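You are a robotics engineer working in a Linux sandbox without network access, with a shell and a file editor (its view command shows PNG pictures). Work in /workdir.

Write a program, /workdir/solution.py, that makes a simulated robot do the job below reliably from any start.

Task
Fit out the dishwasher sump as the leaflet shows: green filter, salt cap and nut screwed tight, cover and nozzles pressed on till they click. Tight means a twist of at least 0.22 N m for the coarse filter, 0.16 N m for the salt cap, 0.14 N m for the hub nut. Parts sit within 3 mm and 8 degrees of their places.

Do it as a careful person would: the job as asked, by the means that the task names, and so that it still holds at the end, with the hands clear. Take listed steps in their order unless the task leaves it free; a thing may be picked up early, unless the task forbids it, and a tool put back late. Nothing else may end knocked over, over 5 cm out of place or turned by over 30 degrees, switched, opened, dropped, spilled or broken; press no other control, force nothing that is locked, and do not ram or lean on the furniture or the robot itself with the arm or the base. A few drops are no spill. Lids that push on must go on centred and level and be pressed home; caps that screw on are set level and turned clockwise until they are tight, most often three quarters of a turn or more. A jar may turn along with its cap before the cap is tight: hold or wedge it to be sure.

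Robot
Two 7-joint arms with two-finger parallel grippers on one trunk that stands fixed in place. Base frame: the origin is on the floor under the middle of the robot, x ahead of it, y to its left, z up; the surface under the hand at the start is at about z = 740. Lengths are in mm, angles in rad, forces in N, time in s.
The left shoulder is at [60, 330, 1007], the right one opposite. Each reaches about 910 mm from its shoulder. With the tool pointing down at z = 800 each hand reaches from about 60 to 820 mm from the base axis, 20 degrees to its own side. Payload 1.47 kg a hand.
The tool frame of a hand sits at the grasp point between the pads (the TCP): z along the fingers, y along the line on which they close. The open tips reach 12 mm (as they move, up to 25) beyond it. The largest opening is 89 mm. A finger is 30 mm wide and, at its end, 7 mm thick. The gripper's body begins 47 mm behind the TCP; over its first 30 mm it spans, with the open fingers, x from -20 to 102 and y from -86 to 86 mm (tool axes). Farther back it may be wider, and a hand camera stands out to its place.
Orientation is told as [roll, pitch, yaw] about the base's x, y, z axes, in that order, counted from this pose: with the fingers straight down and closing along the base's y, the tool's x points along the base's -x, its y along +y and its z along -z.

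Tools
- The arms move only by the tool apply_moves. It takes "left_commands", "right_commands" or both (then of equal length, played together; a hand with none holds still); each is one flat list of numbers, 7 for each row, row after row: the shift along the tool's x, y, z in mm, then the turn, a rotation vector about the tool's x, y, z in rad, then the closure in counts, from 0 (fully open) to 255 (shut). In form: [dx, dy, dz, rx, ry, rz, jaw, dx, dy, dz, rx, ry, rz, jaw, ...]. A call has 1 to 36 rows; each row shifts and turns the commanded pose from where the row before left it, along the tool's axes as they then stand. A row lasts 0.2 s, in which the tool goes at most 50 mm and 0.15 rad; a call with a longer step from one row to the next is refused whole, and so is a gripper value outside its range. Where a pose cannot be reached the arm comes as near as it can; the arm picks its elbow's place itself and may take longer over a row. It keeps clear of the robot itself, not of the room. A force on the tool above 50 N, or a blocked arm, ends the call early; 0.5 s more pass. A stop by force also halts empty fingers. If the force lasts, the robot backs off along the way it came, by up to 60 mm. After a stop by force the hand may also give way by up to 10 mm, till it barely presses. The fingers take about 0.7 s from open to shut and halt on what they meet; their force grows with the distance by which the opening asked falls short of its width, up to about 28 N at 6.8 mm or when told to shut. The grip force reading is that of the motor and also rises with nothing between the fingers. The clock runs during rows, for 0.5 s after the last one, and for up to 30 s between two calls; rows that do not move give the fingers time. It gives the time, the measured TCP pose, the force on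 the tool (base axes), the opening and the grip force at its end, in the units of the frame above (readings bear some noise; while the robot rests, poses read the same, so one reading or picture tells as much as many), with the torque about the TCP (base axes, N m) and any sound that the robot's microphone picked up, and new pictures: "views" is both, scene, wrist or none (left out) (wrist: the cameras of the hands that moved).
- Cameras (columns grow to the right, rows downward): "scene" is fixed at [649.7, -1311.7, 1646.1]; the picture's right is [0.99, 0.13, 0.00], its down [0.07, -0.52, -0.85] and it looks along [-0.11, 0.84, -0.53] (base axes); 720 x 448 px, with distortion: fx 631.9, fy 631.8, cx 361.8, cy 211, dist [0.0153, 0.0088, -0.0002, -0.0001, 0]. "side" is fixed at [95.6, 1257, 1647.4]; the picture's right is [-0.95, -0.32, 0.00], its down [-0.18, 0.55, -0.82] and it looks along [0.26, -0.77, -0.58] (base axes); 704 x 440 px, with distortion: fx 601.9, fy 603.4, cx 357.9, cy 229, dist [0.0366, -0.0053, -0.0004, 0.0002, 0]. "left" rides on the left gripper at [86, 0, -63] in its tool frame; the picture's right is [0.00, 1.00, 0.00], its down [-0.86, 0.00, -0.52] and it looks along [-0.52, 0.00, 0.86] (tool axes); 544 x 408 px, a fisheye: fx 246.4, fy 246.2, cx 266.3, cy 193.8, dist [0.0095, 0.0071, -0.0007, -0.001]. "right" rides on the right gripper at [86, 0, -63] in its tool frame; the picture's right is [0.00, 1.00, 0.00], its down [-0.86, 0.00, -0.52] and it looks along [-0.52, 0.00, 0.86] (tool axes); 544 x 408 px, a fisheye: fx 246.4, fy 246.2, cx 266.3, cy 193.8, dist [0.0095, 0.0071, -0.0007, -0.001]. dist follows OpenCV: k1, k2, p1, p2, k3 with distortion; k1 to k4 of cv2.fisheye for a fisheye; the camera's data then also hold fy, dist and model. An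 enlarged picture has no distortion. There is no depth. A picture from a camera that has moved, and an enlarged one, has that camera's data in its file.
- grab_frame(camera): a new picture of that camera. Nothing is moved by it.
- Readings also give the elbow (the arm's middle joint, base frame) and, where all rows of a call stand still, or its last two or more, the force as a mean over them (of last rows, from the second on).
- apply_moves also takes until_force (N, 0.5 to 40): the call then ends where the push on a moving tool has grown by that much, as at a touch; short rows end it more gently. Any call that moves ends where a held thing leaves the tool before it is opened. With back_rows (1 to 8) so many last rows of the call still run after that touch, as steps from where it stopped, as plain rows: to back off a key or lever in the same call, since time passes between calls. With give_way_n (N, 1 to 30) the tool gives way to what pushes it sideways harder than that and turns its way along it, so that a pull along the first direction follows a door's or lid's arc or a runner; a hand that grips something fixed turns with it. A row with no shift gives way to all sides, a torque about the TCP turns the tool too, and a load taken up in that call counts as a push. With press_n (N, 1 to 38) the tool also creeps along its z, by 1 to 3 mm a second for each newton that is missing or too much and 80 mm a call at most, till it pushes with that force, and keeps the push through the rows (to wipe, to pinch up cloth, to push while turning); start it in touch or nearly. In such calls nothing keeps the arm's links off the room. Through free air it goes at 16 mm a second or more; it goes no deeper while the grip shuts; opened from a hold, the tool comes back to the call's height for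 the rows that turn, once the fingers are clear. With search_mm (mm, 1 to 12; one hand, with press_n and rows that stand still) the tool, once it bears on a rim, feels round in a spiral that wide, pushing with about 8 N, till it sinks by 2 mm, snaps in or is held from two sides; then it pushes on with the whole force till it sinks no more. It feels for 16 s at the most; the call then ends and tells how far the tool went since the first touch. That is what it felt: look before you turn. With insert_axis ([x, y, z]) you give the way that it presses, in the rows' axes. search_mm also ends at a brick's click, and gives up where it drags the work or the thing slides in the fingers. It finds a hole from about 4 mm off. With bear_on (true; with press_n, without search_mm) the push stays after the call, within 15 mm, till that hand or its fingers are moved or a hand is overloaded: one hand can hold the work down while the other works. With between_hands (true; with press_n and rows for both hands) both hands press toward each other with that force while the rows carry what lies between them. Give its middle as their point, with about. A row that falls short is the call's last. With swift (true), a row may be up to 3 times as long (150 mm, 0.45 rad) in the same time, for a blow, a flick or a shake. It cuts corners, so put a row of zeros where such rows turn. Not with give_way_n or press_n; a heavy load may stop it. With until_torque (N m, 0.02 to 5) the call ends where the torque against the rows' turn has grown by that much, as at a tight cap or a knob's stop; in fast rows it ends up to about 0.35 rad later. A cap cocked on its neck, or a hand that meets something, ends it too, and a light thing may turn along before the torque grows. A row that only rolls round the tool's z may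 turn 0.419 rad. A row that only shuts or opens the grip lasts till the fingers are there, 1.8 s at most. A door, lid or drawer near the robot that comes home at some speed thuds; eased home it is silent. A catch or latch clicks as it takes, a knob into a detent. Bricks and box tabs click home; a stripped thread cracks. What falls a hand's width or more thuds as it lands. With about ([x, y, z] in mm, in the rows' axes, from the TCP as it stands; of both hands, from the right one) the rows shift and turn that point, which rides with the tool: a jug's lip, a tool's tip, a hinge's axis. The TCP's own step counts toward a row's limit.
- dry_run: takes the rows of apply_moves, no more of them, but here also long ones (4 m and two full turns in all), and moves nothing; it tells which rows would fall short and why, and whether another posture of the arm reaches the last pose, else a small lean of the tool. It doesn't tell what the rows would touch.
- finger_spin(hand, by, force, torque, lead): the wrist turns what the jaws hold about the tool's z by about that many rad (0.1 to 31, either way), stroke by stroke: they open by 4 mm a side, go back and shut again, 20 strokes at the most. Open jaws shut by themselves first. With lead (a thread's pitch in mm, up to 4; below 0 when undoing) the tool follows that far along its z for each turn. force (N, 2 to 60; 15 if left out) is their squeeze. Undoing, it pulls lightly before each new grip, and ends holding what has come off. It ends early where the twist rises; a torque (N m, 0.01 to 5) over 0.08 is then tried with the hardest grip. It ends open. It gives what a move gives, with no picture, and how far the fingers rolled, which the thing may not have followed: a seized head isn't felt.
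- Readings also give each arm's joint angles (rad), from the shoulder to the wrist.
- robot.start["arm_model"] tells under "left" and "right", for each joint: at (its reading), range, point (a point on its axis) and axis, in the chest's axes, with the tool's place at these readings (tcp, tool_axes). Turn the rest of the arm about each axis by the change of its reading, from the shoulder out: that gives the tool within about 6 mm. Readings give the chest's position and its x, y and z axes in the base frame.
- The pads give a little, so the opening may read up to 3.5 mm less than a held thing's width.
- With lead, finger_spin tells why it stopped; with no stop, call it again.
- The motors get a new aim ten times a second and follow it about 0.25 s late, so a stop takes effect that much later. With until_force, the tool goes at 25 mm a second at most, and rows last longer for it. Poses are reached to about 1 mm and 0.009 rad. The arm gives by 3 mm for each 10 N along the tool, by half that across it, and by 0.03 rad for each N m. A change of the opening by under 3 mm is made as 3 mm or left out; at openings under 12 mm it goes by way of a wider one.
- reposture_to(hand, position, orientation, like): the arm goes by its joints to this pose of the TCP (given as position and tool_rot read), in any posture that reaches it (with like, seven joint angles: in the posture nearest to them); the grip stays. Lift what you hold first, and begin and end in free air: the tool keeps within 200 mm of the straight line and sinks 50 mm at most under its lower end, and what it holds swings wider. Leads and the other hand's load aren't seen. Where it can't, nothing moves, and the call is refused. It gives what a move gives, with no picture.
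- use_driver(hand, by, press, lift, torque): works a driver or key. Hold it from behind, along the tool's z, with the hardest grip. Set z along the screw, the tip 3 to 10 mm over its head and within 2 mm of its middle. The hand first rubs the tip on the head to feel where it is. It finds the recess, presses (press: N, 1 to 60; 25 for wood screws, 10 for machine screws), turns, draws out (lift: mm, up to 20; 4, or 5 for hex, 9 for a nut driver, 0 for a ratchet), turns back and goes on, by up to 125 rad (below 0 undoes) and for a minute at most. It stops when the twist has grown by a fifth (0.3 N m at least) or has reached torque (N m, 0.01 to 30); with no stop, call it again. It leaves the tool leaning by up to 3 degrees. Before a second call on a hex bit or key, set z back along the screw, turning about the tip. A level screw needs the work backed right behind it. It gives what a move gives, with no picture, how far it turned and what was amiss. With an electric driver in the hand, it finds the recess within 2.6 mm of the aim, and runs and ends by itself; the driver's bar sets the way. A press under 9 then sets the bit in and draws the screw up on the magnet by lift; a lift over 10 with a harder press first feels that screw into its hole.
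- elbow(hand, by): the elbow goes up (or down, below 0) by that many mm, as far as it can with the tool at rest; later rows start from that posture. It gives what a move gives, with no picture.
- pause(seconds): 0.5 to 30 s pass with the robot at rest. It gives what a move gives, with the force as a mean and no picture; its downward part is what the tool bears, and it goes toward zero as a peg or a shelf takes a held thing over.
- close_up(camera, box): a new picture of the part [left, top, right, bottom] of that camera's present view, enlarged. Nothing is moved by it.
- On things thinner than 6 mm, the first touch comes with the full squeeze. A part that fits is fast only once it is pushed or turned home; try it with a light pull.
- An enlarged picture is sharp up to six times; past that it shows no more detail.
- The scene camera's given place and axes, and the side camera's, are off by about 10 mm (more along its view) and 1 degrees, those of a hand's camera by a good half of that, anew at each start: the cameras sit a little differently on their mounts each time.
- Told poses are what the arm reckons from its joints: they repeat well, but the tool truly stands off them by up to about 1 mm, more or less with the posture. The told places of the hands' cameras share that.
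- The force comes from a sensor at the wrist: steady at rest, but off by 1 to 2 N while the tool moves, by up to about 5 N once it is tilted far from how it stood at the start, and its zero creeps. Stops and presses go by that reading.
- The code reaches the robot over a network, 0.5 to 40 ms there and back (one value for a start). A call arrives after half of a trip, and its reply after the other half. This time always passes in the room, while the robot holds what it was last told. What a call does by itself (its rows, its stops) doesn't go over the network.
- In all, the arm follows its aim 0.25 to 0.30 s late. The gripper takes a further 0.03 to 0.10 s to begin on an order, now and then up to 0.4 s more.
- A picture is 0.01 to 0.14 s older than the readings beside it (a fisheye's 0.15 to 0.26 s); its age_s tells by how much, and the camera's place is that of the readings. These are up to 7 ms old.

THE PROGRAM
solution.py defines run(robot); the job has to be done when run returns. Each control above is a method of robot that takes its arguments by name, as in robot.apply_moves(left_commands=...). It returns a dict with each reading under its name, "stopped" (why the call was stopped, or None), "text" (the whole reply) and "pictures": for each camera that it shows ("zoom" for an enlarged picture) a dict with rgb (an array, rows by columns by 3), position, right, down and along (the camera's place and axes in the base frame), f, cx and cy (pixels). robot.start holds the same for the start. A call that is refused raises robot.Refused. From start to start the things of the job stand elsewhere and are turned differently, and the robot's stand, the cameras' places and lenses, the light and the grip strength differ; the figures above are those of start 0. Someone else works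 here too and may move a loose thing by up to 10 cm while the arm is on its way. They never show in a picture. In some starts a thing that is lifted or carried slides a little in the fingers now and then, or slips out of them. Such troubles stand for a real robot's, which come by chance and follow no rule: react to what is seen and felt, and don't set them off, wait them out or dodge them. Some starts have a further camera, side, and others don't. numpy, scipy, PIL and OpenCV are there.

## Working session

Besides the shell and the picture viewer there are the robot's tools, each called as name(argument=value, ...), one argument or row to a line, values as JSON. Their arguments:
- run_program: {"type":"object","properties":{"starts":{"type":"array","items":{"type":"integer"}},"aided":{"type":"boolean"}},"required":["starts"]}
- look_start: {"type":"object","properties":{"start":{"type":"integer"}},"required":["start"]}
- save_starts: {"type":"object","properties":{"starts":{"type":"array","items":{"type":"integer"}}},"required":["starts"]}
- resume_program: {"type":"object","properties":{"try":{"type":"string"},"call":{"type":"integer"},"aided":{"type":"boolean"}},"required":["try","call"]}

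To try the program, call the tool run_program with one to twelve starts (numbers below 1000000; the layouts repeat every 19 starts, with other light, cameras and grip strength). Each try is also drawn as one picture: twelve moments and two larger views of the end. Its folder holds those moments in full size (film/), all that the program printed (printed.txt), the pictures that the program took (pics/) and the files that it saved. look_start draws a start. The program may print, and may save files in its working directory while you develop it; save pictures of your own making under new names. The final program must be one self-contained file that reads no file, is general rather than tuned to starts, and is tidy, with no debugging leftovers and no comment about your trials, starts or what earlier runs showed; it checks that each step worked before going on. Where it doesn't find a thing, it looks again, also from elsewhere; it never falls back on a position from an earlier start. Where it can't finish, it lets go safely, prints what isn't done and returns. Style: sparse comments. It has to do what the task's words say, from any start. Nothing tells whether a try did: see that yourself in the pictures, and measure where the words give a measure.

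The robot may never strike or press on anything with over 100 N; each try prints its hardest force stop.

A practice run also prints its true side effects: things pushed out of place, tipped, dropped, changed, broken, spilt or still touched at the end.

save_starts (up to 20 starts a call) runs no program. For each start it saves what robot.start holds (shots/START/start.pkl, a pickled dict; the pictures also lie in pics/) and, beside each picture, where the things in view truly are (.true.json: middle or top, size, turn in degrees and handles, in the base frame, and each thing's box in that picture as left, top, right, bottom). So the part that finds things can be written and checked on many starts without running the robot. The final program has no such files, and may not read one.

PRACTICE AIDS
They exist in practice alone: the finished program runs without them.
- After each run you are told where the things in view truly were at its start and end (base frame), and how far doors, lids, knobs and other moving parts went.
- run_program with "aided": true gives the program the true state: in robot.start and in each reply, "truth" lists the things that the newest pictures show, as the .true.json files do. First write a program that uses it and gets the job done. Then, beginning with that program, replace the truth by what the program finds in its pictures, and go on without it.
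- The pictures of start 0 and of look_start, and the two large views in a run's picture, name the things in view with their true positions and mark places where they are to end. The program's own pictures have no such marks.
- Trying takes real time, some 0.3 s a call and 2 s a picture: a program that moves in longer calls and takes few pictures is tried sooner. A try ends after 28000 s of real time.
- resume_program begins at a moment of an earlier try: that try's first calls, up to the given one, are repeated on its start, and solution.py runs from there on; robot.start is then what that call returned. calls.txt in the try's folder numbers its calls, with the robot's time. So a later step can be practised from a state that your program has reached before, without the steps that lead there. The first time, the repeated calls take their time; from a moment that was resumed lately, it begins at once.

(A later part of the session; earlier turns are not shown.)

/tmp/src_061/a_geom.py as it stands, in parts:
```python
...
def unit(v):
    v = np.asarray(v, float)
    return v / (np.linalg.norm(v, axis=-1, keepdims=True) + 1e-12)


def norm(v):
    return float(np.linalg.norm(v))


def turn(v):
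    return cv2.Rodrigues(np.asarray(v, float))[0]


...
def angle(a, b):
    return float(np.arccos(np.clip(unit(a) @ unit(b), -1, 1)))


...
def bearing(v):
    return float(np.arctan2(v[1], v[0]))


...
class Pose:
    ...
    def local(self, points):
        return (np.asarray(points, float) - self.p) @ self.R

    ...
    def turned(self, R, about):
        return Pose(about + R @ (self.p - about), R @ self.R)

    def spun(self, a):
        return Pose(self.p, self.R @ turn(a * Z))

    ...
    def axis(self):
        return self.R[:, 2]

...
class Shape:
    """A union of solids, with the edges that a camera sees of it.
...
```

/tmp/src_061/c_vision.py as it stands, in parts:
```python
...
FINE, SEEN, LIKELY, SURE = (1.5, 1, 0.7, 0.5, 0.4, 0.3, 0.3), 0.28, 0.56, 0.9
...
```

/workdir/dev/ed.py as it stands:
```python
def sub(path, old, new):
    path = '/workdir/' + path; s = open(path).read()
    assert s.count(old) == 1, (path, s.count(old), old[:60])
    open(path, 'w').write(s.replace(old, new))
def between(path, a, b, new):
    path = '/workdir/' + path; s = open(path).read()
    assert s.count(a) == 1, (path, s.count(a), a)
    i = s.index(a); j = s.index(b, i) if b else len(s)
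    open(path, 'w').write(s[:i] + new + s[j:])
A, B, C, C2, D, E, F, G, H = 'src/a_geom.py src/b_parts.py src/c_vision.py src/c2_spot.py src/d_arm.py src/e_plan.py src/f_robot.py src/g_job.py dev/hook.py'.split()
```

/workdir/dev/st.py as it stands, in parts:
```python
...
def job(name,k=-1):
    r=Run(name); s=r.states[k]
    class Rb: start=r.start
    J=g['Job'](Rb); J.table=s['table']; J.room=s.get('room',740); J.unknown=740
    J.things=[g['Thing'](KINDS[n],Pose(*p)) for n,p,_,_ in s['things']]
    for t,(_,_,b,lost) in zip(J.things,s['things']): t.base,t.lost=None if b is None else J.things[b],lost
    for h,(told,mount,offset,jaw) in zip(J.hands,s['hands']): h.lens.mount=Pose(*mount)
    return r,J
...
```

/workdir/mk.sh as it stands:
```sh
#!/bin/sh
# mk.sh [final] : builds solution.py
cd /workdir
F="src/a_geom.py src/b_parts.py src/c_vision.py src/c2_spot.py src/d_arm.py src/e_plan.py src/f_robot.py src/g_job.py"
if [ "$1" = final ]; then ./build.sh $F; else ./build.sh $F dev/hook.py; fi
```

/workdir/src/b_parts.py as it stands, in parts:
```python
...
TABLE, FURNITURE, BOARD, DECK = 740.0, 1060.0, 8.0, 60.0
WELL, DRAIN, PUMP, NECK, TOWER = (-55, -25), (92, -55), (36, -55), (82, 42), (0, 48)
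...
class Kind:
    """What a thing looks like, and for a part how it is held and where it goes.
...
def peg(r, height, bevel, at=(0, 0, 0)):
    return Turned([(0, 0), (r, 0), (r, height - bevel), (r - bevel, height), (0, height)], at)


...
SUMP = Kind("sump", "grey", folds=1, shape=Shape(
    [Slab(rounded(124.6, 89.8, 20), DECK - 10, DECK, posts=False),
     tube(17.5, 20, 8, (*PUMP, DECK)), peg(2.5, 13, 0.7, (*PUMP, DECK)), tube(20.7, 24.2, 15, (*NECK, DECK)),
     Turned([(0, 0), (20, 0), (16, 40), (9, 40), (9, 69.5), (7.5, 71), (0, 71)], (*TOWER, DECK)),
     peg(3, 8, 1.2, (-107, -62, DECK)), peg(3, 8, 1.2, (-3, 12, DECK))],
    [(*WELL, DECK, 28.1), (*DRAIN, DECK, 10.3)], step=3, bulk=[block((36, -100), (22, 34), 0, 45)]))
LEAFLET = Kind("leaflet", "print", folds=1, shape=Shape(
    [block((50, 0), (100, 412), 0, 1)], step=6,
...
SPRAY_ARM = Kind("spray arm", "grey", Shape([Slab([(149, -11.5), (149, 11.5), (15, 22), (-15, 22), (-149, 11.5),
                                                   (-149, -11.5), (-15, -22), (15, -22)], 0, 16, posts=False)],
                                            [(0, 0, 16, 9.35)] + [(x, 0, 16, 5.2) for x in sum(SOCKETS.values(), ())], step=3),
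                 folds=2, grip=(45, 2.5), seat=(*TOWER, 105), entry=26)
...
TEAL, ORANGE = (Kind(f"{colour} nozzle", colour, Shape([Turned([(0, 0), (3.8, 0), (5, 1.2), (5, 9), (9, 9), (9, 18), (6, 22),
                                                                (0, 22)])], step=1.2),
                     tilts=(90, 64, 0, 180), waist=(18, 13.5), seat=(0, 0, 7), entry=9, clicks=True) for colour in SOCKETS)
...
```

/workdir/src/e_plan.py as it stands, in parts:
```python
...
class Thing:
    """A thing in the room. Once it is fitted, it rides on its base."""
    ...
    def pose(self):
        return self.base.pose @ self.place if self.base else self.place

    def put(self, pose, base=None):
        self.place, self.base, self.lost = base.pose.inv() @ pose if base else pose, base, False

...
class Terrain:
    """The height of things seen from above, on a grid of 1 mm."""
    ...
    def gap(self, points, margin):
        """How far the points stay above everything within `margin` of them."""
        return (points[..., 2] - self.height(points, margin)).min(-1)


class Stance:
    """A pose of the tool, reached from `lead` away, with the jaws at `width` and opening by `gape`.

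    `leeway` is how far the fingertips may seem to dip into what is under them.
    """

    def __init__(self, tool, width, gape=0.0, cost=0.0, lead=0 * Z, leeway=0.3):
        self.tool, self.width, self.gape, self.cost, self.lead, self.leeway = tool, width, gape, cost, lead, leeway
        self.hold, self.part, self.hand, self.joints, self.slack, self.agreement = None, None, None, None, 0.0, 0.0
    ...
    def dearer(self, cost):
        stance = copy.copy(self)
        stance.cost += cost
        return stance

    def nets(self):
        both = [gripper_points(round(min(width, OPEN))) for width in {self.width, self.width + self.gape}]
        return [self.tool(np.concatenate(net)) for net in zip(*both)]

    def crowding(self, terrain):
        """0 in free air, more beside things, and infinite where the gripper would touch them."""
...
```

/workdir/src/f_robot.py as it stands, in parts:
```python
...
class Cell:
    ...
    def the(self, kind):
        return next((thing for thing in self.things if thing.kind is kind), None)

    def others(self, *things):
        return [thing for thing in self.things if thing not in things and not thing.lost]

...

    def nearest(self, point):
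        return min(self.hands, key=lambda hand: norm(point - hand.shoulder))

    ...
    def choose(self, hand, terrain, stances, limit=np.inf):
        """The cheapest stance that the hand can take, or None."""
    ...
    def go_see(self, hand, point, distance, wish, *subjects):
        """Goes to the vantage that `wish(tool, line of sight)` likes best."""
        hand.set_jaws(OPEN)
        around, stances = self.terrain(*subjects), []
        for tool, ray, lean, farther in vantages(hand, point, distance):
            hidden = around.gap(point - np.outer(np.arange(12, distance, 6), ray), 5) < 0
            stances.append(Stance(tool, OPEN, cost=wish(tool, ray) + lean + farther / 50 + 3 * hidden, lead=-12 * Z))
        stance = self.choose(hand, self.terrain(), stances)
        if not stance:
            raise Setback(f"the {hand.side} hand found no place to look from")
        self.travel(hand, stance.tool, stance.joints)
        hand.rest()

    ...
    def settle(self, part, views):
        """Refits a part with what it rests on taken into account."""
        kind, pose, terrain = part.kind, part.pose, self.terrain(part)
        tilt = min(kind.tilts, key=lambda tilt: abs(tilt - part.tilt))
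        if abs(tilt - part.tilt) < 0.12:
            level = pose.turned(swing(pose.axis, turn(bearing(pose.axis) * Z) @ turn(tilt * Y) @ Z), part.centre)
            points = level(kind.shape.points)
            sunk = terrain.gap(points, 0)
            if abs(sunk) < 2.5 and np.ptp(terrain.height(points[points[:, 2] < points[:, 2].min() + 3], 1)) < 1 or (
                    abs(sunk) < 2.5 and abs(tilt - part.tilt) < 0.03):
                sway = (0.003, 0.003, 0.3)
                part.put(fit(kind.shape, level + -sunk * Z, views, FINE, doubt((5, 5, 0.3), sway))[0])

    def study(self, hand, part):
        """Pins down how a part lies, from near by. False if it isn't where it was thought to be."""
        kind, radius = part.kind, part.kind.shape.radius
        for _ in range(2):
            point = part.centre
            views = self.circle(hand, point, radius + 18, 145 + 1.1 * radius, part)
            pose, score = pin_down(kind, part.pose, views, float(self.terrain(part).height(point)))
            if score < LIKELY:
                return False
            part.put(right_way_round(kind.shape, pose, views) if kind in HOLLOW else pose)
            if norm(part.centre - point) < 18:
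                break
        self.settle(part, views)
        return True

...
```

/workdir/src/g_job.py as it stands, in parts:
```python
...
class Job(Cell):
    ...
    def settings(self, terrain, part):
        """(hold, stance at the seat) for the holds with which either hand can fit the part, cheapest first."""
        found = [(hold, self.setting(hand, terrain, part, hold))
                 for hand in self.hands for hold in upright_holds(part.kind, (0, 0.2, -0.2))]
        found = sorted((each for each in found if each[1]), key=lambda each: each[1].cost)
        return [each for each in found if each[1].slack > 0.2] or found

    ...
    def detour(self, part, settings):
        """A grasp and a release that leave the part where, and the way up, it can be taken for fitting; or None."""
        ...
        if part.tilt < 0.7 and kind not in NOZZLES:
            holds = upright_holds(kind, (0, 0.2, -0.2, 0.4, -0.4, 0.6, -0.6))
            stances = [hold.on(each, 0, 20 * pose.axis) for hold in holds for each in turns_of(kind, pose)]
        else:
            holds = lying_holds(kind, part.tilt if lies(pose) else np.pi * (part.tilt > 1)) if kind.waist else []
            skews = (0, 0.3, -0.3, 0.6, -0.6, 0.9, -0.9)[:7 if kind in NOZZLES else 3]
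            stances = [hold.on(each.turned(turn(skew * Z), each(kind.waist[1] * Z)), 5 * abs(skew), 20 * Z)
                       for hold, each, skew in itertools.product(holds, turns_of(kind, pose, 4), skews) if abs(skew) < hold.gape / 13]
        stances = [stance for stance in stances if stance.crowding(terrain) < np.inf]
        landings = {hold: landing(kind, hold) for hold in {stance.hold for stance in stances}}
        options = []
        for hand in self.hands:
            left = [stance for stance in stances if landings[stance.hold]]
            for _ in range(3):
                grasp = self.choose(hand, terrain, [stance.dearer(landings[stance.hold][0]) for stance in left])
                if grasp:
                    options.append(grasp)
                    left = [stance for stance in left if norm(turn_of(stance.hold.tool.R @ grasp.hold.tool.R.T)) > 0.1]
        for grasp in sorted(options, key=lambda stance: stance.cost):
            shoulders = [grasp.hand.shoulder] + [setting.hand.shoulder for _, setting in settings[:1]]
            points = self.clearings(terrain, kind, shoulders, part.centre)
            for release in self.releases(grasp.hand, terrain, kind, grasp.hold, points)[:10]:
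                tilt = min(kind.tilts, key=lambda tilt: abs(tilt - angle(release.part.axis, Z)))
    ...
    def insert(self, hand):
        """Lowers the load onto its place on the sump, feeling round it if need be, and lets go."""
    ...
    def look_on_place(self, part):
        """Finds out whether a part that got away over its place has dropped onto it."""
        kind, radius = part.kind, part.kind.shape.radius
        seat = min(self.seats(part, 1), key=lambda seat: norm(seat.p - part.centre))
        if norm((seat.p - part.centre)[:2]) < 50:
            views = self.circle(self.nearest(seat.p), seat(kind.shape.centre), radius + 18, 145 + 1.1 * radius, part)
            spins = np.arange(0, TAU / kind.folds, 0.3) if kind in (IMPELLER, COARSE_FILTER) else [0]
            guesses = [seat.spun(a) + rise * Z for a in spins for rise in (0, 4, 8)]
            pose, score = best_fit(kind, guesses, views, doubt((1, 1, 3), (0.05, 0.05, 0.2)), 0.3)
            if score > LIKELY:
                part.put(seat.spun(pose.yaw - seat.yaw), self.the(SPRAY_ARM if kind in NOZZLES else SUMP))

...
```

```bash
cd /workdir && ./py - <<'E'
import sys; sys.path.insert(0,'dev')
from ed import *
sub(G,"            if score > LIKELY:\n                part.put(seat.spun(","            if score > (0.35 if kind is SPRAY_ARM else 0.72):\n                part.put(seat.spun(")
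sub(B,'''LEAFLET = Kind(''','''UNDERSIDE = Kind("sump's underside", "grey", Shape(
    [peg(r, DECK, 1, (*at, 0)) for r, at in [(34, WELL), (26, PUMP), (16, DRAIN), (28, NECK), (22, TOWER)]
     + [(10, at) for at in itertools.product((-108, 108), (-73, 73))]], step=10, bulk=SUMP.shape.bulk))
LEAFLET = Kind(''')
sub(E,'''class Stance:''','''class Undercut(Terrain):
    """A terrain that leaves the room under the sump's deck free: there, only the `low` one counts."""

    def __init__(self, high, low):
        self.high, self.low = high, low

    def height(self, points, margin=0):
        return np.where(points[..., 2] < TABLE + DECK - 12 - margin, self.low.height(points, margin), self.high.height(points, margin))


class Stance:''')
sub(F,'''    def nearest(self, point):''','''    def undercut(self, point, *without):
        """The terrain, undercut if the point lies on the table by the sump's rim."""
        sump, terrain = self.the(SUMP), self.terrain(*without)
        if sump not in self.others(*without) or (np.abs(sump.pose.local(point)) > [150, 115, 30]).any():
            return terrain
        low = [thing for thing in self.others(sump, *without) if not thing.base]
        return Undercut(terrain, Terrain([Thing(UNDERSIDE, sump.pose), *low], self.room))

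    def nearest(self, point):''')
sub(F,"around, stances = self.terrain(*subjects), []","around, stances = self.undercut(point, *subjects), []")
sub(F,"kind, pose, terrain = part.kind, part.pose, self.terrain(part)\n        tilt = min(","kind, pose, terrain = part.kind, part.pose, self.undercut(part.centre, part)\n        tilt = min(")
sub(F,'''float(self.terrain(part).height(point)))
            if score < LIKELY:
''','''float(self.undercut(point, part).height(point)))
            twins = [other for other in self.others(part) if other.kind is kind and norm(other.centre - pose(kind.shape.centre)) < 12]
            if score < LIKELY or twins:
''')
sub(G,'''        stances = [stance for stance in stances if stance.crowding(terrain) < np.inf]
        landings''','''        room = self.undercut(part.centre, part)
        sidelong = [stance.sidelong(terrain, room, pose(kind.shape.points)) for stance in stances if isinstance(room, Undercut)]
        stances = [stance for stance in stances if stance.crowding(terrain) < np.inf] + [stance for stance in sidelong if stance]
        landings''')
sub(G,"grasp = self.choose(hand, terrain, [stance.dearer(landings","grasp = self.choose(hand, room, [stance.dearer(landings")
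sub(E,'''    def nets(self):''','''    def sidelong(self, terrain, undercut, load):
        """This stance, reached from the side and left that way with the load's points, out from under the deck; or None."""
        stance = self.dearer(3)
        stance.lead = 10 * Z - 45 * unit(self.tool.axis * [1, 1, 0])
        points = np.r_[self.nets()[0], load]
        if self.tool.axis[2] > -0.96 and terrain.gap(points + stance.lead, 3) > 0 and undercut.gap(points + stance.lead / 2, 1) > 0:
            return stance if stance.crowding(undercut) < np.inf else None

    def nets(self):''')
E
./py - <<'E'
import sys; sys.path.insert(0,'dev')
from st import *
import time
r,J=job('066_start184',-1)
part=min((t for t in J.things if t.kind is TEAL), key=lambda t: norm(t.centre-[440,-100,749]))
f=[f for f in r.fits if f['name']=='teal nozzle' and f['by']=='pin_down'][-1]
P=Pose(*f['pose']); sump=J.the(SUMP); arm=J.the(SPRAY_ARM)
sh=lambda s: s and '%s cost %.1f tilt %.0f>%.0f w%.0f+%.0f z %.1f lead %s'%(s.hand.side,s.cost,np.degrees(angle(s.tool.axis,-Z)),np.degrees(bearing(s.tool.axis)),s.width,s.gape,s.tool.p[2],s.lead)
for spin in (0,np.pi/2):
  arm.place=arm.place.spun(spin)
  for dx,da in ((0,0),(0,0.8),(0,1.6),(0,2.4),(8,0),(8,1.2),(16,0.6)):
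    part.put(P.turned(turn(da*Z),P(TEAL.shape.centre))+dx*sump.pose.R[:,0]); t=time.time()
    T=J.terrain(part); S=J.settings(T,part); d=J.detour(part,S)
    print(spin,dx,da,sump.pose.local(part.centre),'| detour',d and sh(d[0]),'%.1fs'%(time.time()-t))
E
```

```text
0 0 0 [-128.6   30.    10. ] | detour None 3.0s
0 0 0.8 [-128.6   30.    10. ] | detour None 2.6s
0 0 1.6 [-128.6   30.    10. ] | detour None 2.8s
0 0 2.4 [-128.6   30.    10. ] | detour None 2.7s
0 8 0 [-120.6   30.    10. ] | detour None 2.6s
0 8 1.2 [-120.6   30.    10. ] | detour None 2.6s
0 16 0.6 [-112.6   30.    10. ] | detour None 2.5s
1.5707963267948966 0 0 [-128.6   30.    10. ] | detour left cost 9.9 tilt 60>12 w18+12 z 768.0 lead [-44.   -9.6  10. ] 3.4s
1.5707963267948966 0 0.8 [-128.6   30.    10. ] | detour left cost 8.8 tilt 60>24 w18+12 z 765.4 lead [-41.2 -18.2  10. ] 3.3s
1.5707963267948966 0 1.6 [-128.6   30.    10. ] | detour left cost 10.9 tilt 60>14 w22+12 z 768.0 lead [-43.7 -10.9  10. ] 3.5s
1.5707963267948966 0 2.4 [-128.6   30.    10. ] | detour left cost 9.4 tilt 60>8 w22+12 z 768.0 lead [-44.5  -6.5  10. ] 3.5s
1.5707963267948966 8 0 [-120.6   30.    10. ] | detour left cost 11.9 tilt 60>12 w18+12 z 768.0 lead [-44.   -9.6  10. ] 3.1s
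1.5707963267948966 8 1.2 [-120.6   30.    10. ] | detour left cost 11.9 tilt 60>12 w18+12 z 768.0 lead [-44.   -9.6  10. ] 3.2s
1.5707963267948966 16 0.6 [-112.6   30.    10. ] | detour left cost 10.8 tilt 60>12 w18+12 z 765.4 lead [-44.   -9.6  10. ] 3.0s
```

```bash
cd /workdir && echo '{"resume":["066_start184",996]}' > dev/config.json && ./mk.sh && sed -n '1074,1077p' runs/066_start184/calls.txt
```

```text
2235 solution.py
1074 1501.0 s reposture_to
1075 1502.1 s pause
1076 1502.1 s close_up
1077 1506.0 s reposture_to
```

resume_program(
  try="066_start184",
  call=1076,
)

```text
start 184: the program ran to its end; ended at 2455 s after 744 calls; force stops 0; side effects: none; picture: runs/067_start184/film.png
truly, at the start (base frame, mm): dishwasher sump middle [600.0, -16.0, 805.0], turned 14.0 degrees; pump impeller middle [465.0, 155.0, 750.0], turned 134.0 degrees; check valve middle [665.0, 307.0, 762.0], turned 123.0 degrees; sieve plate middle [754.0, 490.0, 759.0], turned 28.0 degrees; fine filter middle [604.0, 534.0, 774.0], turned 160.0 degrees; bearing ring middle [610.0, -305.0, 757.0], turned -90.0 degrees; spare spray arm middle [547.0, -459.0, 754.0], turned 166.0 degrees; pump cover middle [641.0, 179.0, 752.0], turned 52.0 degrees; coarse filter middle [613.0, 373.0, 778.0], turned -92.0 degrees; salt cap middle [482.0, 390.0, 757.0], turned -124.0 degrees; hub nut middle [697.0, -225.0, 756.0], turned 109.0 degrees; orange nozzle middle [624.0, -256.0, 757.0], turned -25.0 degrees; teal nozzle middle [483.0, -189.0, 757.0], turned -155.0 degrees; teal nozzle middle [519.0, -362.0, 757.0], turned 50.0 degrees; teal nozzle middle [637.0, -365.0, 757.0], turned 137.0 degrees; teal nozzle middle [428.0, 40.0, 749.0], turned 83.0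 degrees
truly, at the end (base frame, mm): dishwasher sump middle [599.0, -16.0, 805.0], turned 14.0 degrees; pump impeller middle [645.0, -49.0, 810.0], turned 159.0 degrees; check valve middle [699.0, -34.0, 804.0], turned 109.0 degrees; sieve plate middle [549.0, -42.0, 809.0], turned 14.0 degrees; fine filter middle [549.0, -42.0, 784.0], turned 65.0 degrees; bearing ring middle [584.0, 43.0, 842.0], turned -56.0 degrees; spare spray arm middle [584.0, 43.0, 853.0], turned -165.0 degrees; pump cover middle [645.0, -48.0, 813.0], turned 34.0 degrees; coarse filter middle [549.0, -42.0, 804.0], turned 14.0 degrees; salt cap middle [665.0, 57.0, 809.0], turned 31.0 degrees; hub nut middle [584.0, 42.0, 870.0], turned -40.0 degrees; orange nozzle middle [454.0, 8.0, 863.0], turned -119.0 degrees; teal nozzle middle [531.0, 29.0, 863.0], turned -127.0 degrees; teal nozzle middle [676.0, 67.0, 863.0], turned -47.0 degrees; teal nozzle middle [492.0, 18.0, 863.0], turned -102.0 degrees; teal nozzle middle [637.0, 57.0, 863.0], turned -52.0 degrees
Setback: the teal nozzle was not found.
Setback: the teal nozzle was not found.
```

```bash
cd /workdir; wc -l src/*; cat dev/config.json; ls runs | tail -12
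```

```text
   223 src/a_geom.py
   101 src/b_parts.py
   159 src/c2_spot.py
   163 src/c_vision.py
   324 src/d_arm.py
   197 src/e_plan.py
   263 src/f_robot.py
   624 src/g_job.py
  2054 total
{"resume":["066_start184",996]}
064_start221
064_start240
065_start183
066_start184
066_start185
066_start186
066_start187
066_start188
066_start190
066_start191
066_start192
067_start184
```

```bash
cd /workdir; ls runs/067_start184; head -c 6000 runs/067_start184/log.txt; echo ------; cat runs/067_start184/printed.txt | head -40
```

```text
calls.txt
dev.pkl
film
film.png
log.txt
pics
printed.txt
solution.py
v000.jpg
v001.jpg
v002.jpg
v003.jpg
v004.jpg
v005.jpg
v006.jpg
v007.jpg
v008.jpg
v009.jpg
v010.jpg
v011.jpg
v012.jpg
v013.jpg
v014.jpg
v015.jpg
v016.jpg
v017.jpg
v018.jpg
v019.jpg
v020.jpg
v021.jpg
v022.jpg
v023.jpg
v024.jpg
v025.jpg
v026.jpg
v027.jpg
v028.jpg
v029.jpg
v030.jpg
v031.jpg
v032.jpg
v033.jpg
v034.jpg
v035.jpg
v036.jpg
v037.jpg
v038.jpg
v039.jpg
v040.jpg
v041.jpg
v042.jpg
v043.jpg
v044.jpg
v045.jpg
v046.jpg
v047.jpg
v048.jpg
v049.jpg
v050.jpg
v051.jpg
v052.jpg
v053.jpg
v054.jpg
v055.jpg
v056.jpg
v057.jpg
v058.jpg
v059.jpg
v060.jpg
v061.jpg
v062.jpg
v063.jpg
v064.jpg
v065.jpg
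v066.jpg
v067.jpg
v068.jpg
v069.jpg
v070.jpg
v071.jpg
v072.jpg
v073.jpg
v074.jpg
v075.jpg
v076.jpg
v077.jpg
v078.jpg
v079.jpg
v080.jpg
v081.jpg
v082.jpg
v083.jpg
v084.jpg
v085.jpg
v086.jpg
v087.jpg
v088.jpg
v089.jpg
v090.jpg
v091.jpg
v092.jpg
v093.jpg
v094.jpg
v095.jpg
v096.jpg
v097.jpg
v098.jpg
v099.jpg
v100.jpg
v101.jpg
v102.jpg
v103.jpg
v104.jpg
v105.jpg
v106.jpg
v107.jpg
v108.jpg
v109.jpg
v110.jpg
v111.jpg
v112.jpg
v113.jpg
v114.jpg
v115.jpg
v116.jpg
v117.jpg
v118.jpg
v119.jpg
v120.jpg
v121.jpg
v122.jpg
v123.jpg
v124.jpg
v125.jpg
v126.jpg
 996    0.0 ===== teal nozzle cpu 1
 996    0.0 > settings  teal nozzle
 996    0.0 < settings  cpu 0.4
 996    0.0 > study right teal nozzle
 997 1504.8       . r apply 1  [ 622.7   16.3 1050.9] F [-0.1  2.1 -0.1] Tz -0.11 w 88.8 
 998 1506.8       . r repos 0  [444.9 -95.  867.8] F [-0.1  1.8 -0.2] Tz -0.02 w 88.8 
 999 1507.8       . r apply 2  [445.9 -94.2 817.2] F [ 0.5  2.1 -0.1] Tz -0.02 w 88.8 
1002 1510.1       . r apply 2  [445.1 -94.6 867. ] F [ 0.1  1.7 -0.4] Tz -0.02 w 88.8 
1003 1513.7       . r repos 0  [ 439.5 -108.2  867.6] F [ 0.4  1.8 -0.1] Tz -0.03 w 88.8 
1004 1514.6       . r apply 2  [ 439.6 -108.2  817.3] F [0.2 1.9 0.1] Tz -0.02 w 88.8 
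1006 1515.8     fit#0 pin_down teal nozzle v [0, 1] score 0.00 [ 445.13 -110.09  749.46] tilt 108.5>97 yaw -79.1 moved [ 3.77 -0.04 -2.93] [-12.32 -16.   -81.68]
1006 1515.8     fit#1 pin_down teal nozzle v [0, 1] score 0.00 [452.85 -99.14 753.67] tilt 103.5>-174 yaw 8.5 moved [ 2.12 -0.51  2.21] [  1.37 -13.42   6.19]
1006 1515.8     fit#2 pin_down teal nozzle v [0, 1] score 0.00 [452.85 -99.14 753.67] tilt 103.5>-174 yaw 8.5 moved [ 2.12 -0.51  2.21] [  1.37 -13.42   6.19]
1006 1515.8     fit#3 pin_down teal nozzle v [0, 1] score 0.00 [440.24 -89.32 743.16] tilt 55.1>-83 yaw -62.8 moved [3.   1.06 0.46] [-15.68 -36.29 -75.99]
1006 1515.8     fit#4 pin_down teal nozzle v [0, 1] score 0.00 [ 444.48 -110.1   749.32] tilt 103.4>92 yaw -102.5 moved [0.28 0.33 0.8 ] [ 4.76  4.82 -6.42]
1006 1515.8 < study False cpu 2.9
1006 1515.8 > search teal nozzle
1007 1519.4       . r apply 2  [ 439.5 -108.1  842.5] F [ 0.3  2.  -0.3] Tz -0.03 w 88.8 
1008 1520.7       . r repos 0  [ 391.8 -198.1  955.4] F [ 0.1  1.9 -0.1] Tz -0.04 w 88.8 
1011 1524.6       . r repos 0  [ 538.1 -148.7  955. ] F [ 0.   1.9 -0.6] Tz -0.02 w 88.8 
1013 1525.7     fit#5 spot teal nozzle v [2] score 0.80 [464.1   -0.12 738.46] tilt 44.0>-91 yaw -90.2 moved [ 7.93 14.24 -2.62] [-35.91 -36.23 -85.58]
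1013 1525.7     fit#6 spot teal nozzle v [2] score 0.88 [465.14 -15.68 753.77] tilt 45.2>-118 yaw 177.5 moved [-4.54 -2.57 12.53] [ -79.05   30.55 -122.49]
1013 1525.7     fit#7 spot teal nozzle v [2] score 1.06 [ 430.14 -145.81  748.4 ] tilt 37.7>3 yaw 0.5 moved [-1.14  0.54  8.11] [ -0.48 -52.33   1.87]
1013 1525.7 > study right teal nozzle
1014 1528.9       . r repos 0  [ 444.2 -147.5  850.8] F [ 0.2  2.  -0.1] Tz -0.04 w 88.8 
1015 1529.8       . r apply 2  [ 444.6 -148.1  825.4] F [ 0.1  2.1 -0.3] Tz -0.02 w 88.8 
1018 1532.1       . r apply 2  [ 444.8 -148.3  850.8] F [ 0.3  2.1 -0.3] Tz -0.03 w 88.8 
1019 1534.5       . r repos 0  [ 439.3 -138.6  850.8] F [ 0.2  1.9 -0.3] Tz -0.03 w 88.8 
1020 1535.5       . r apply 2  [ 439.6 -138.6  825.6] F [ 0.3  2.2 -0.1] Tz -0.03 w 88.8 
1022 1536.6     fit#8 pin_down teal nozzle v [4, 5] score 0.54 [ 449.86 -135.92  754.97] tilt 121.6>-161 yaw 87.3 moved [ 4.15  6.45 -7.9 ] [  91.13   93.67 -120.39]
1022 1536.6     fit#9 pin_down teal nozzle v [4, 5] score 0.58 [ 435.64 -143.14  758.07] tilt 149.7>51 yaw 62.0 moved [ 2.24  6.67 -8.52] [149.69  87.04  -7.66]
1022 1536.6     fit#10 pin_down teal nozzle v [4, 5] score 1.06 [ 429.32 -139.24  749.22] tilt 89.9>-0 yaw 0.3 moved [ 3.46  6.19 -7.88] [ 0.54 52.27 -2.  ]
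1022 1536.6 < study False cpu 1.4
1022 1536.6 > survey 
1023 1539.7       . r repos 0  [ 344.3 -330.3  942.2] F [ 0.2  2.2 -0.5] Tz -0.03 w 88.8 
1024 1541.8       . r repos 0  [ 250.3 -521.1 1059.4] F [-0.4  2.1 -0.4] Tz -0.03 w 88.8 
1025 1544.5       . l repos 0  [ 371.2  458.2 1088.9] F [-0.3  0.2 -0.2] Tz 0.0 w 30.4 
1028 1547.3       . l repos 0  [ 547.4  450.7 1088.4] F [-0.3  0.1 -0.3] Tz 0.01 w 30.4 
1031 1551.2       . l repos 0  [ 679.9  512.4 1095.1] F [-0.5  0.2 -0.2] Tz -0.05 w 30.4 
1034 1553.8       . l repos 0  [ 678.   309.  1096.1] F [-0.1 -0.2 -0.5] Tz 0.0 w 30.4 
1037 1556.8       . l repos 0  [ 498.2  309.9 1095.5] F [-0.1  0.2 -0.1] Tz -0.03 w 30.4 
1040 1559.3       . l repos 0  [ 403.4  302.9 1088.5] F [-0.1 -0.3  0. ] Tz -0.01 w 30.4 
1043 1562.2       . l repos 0  [ 312.3  117.9 1095.4] F [-0.2  0.1 -0.1] Tz 0.0 w 30.4 
1046 1565.1       . l repos 0  [ 501.2  113.  1095.3] F [ 0.1  0.1 -0.2] Tz -0.01 w 30.4 
1049 1568.0       . l repos 0  [ 679.5  110.7 1095.9] F [-0.3  0.  -0.1] Tz 0.0 w 30.4 
1052 1572.1       . l repos 0  [ 464.9  314.8 1077.5] F [-0.3 -0.1 -0.1] Tz -0.02 w 30.4 
1053 1574.7       . l repos 0  [ 250.2  519.8 1059.8] F [ 0.2 -0.1 -0.1] Tz -0.01 w 30.4 
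1054 1576.7       . r repos 0  [ 367.7 -458.  1085.1] F [-0.2  1.9 -0.2] Tz -0.07 w 88.8 
1057 1579.6       . r repos 0  [ 542.9 -451.4 1084.4] F [ 0.3  2.  -0.3] Tz -0.03 w 88.8 
1060 1583.6       . r repos 0  [ 680.8 -509.4 1091.4] F [0.1 1.8 0.1] Tz -0.2 w 88.8 
1063 1586.2       . r repos 0  [ 678.  -304.7 1091.6] F [0.1 1.7 0. ] Tz -0.18 w 88.8 
1066 1588.8       . r repos 0  [ 592.1 -302.2 1084.2] F [-0.3  1.8 -0.4] Tz -0.12 w 88.8 
1069 1591.7       . r repos 0  [ 402.3 -299.8 1084.3] F [-0.1  1.8 -0.3] Tz -0.12 w 88.8 
1072 1594.5       . r repos 0  [ 309.8 -115.6 1091.4] F [0.1 1.7 0. ] Tz -0.11 w 88.8 
1075 1597.6       . r repos 0  [ 498.6 -110.6 1090.9] F [ 0.   1.7 -0.2] Tz -0.14 w 88.8 
1078 1601.1       . r repos 0  [ 676.4 -107.7 1092.6] F [-0.1  1.8  0.1] Tz -0.18 w 88.8 
1080 1602.2 < survey  cpu 5.0
1080 1602.2     fit#11 spot teal nozzle v [19, 18, 17] score 1.12 [ 625.02 -360.1   756.5 ] tilt 94.6>-2 yaw 173.8 moved [ 1.97 -0.57 -1.38] [ 0.4   4.59 -2.49]
1080 1602.2     fit#12 spot teal nozzle v [16, 19, 18] score 1.11 [ 520.64 -349.88  756.78] tilt 88.0>-84 yaw -85.6 moved [-2.15 -2.81  0.17] [ -1.54  -1.6  -83.66]
1080 1602.2     fit#13 spot teal nozzle v [22, 21, 20] score 0.96 [ 436.46 -134.18  737.54] tilt 33.5>-38 yaw -51.0 moved [ 3.26 -3.92 -2.28] [-28.41 -51.12 -40.04]
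1080 1602.2     fit#14 spot teal nozzle v [22, 13, 21] score 0.51 [459.15  -4.88 744.42] tilt 19.0>-46 yaw 1.1 moved [3.65 0.54 5.82] [ 10.01 -76.29 -10.71]
1080 1602.2     fit#15 spot teal nozzle v [19, 18] score 0.00 [ 514.73 -30------
Setback: the teal nozzle was not found.
Setback: the teal nozzle was not found.
```

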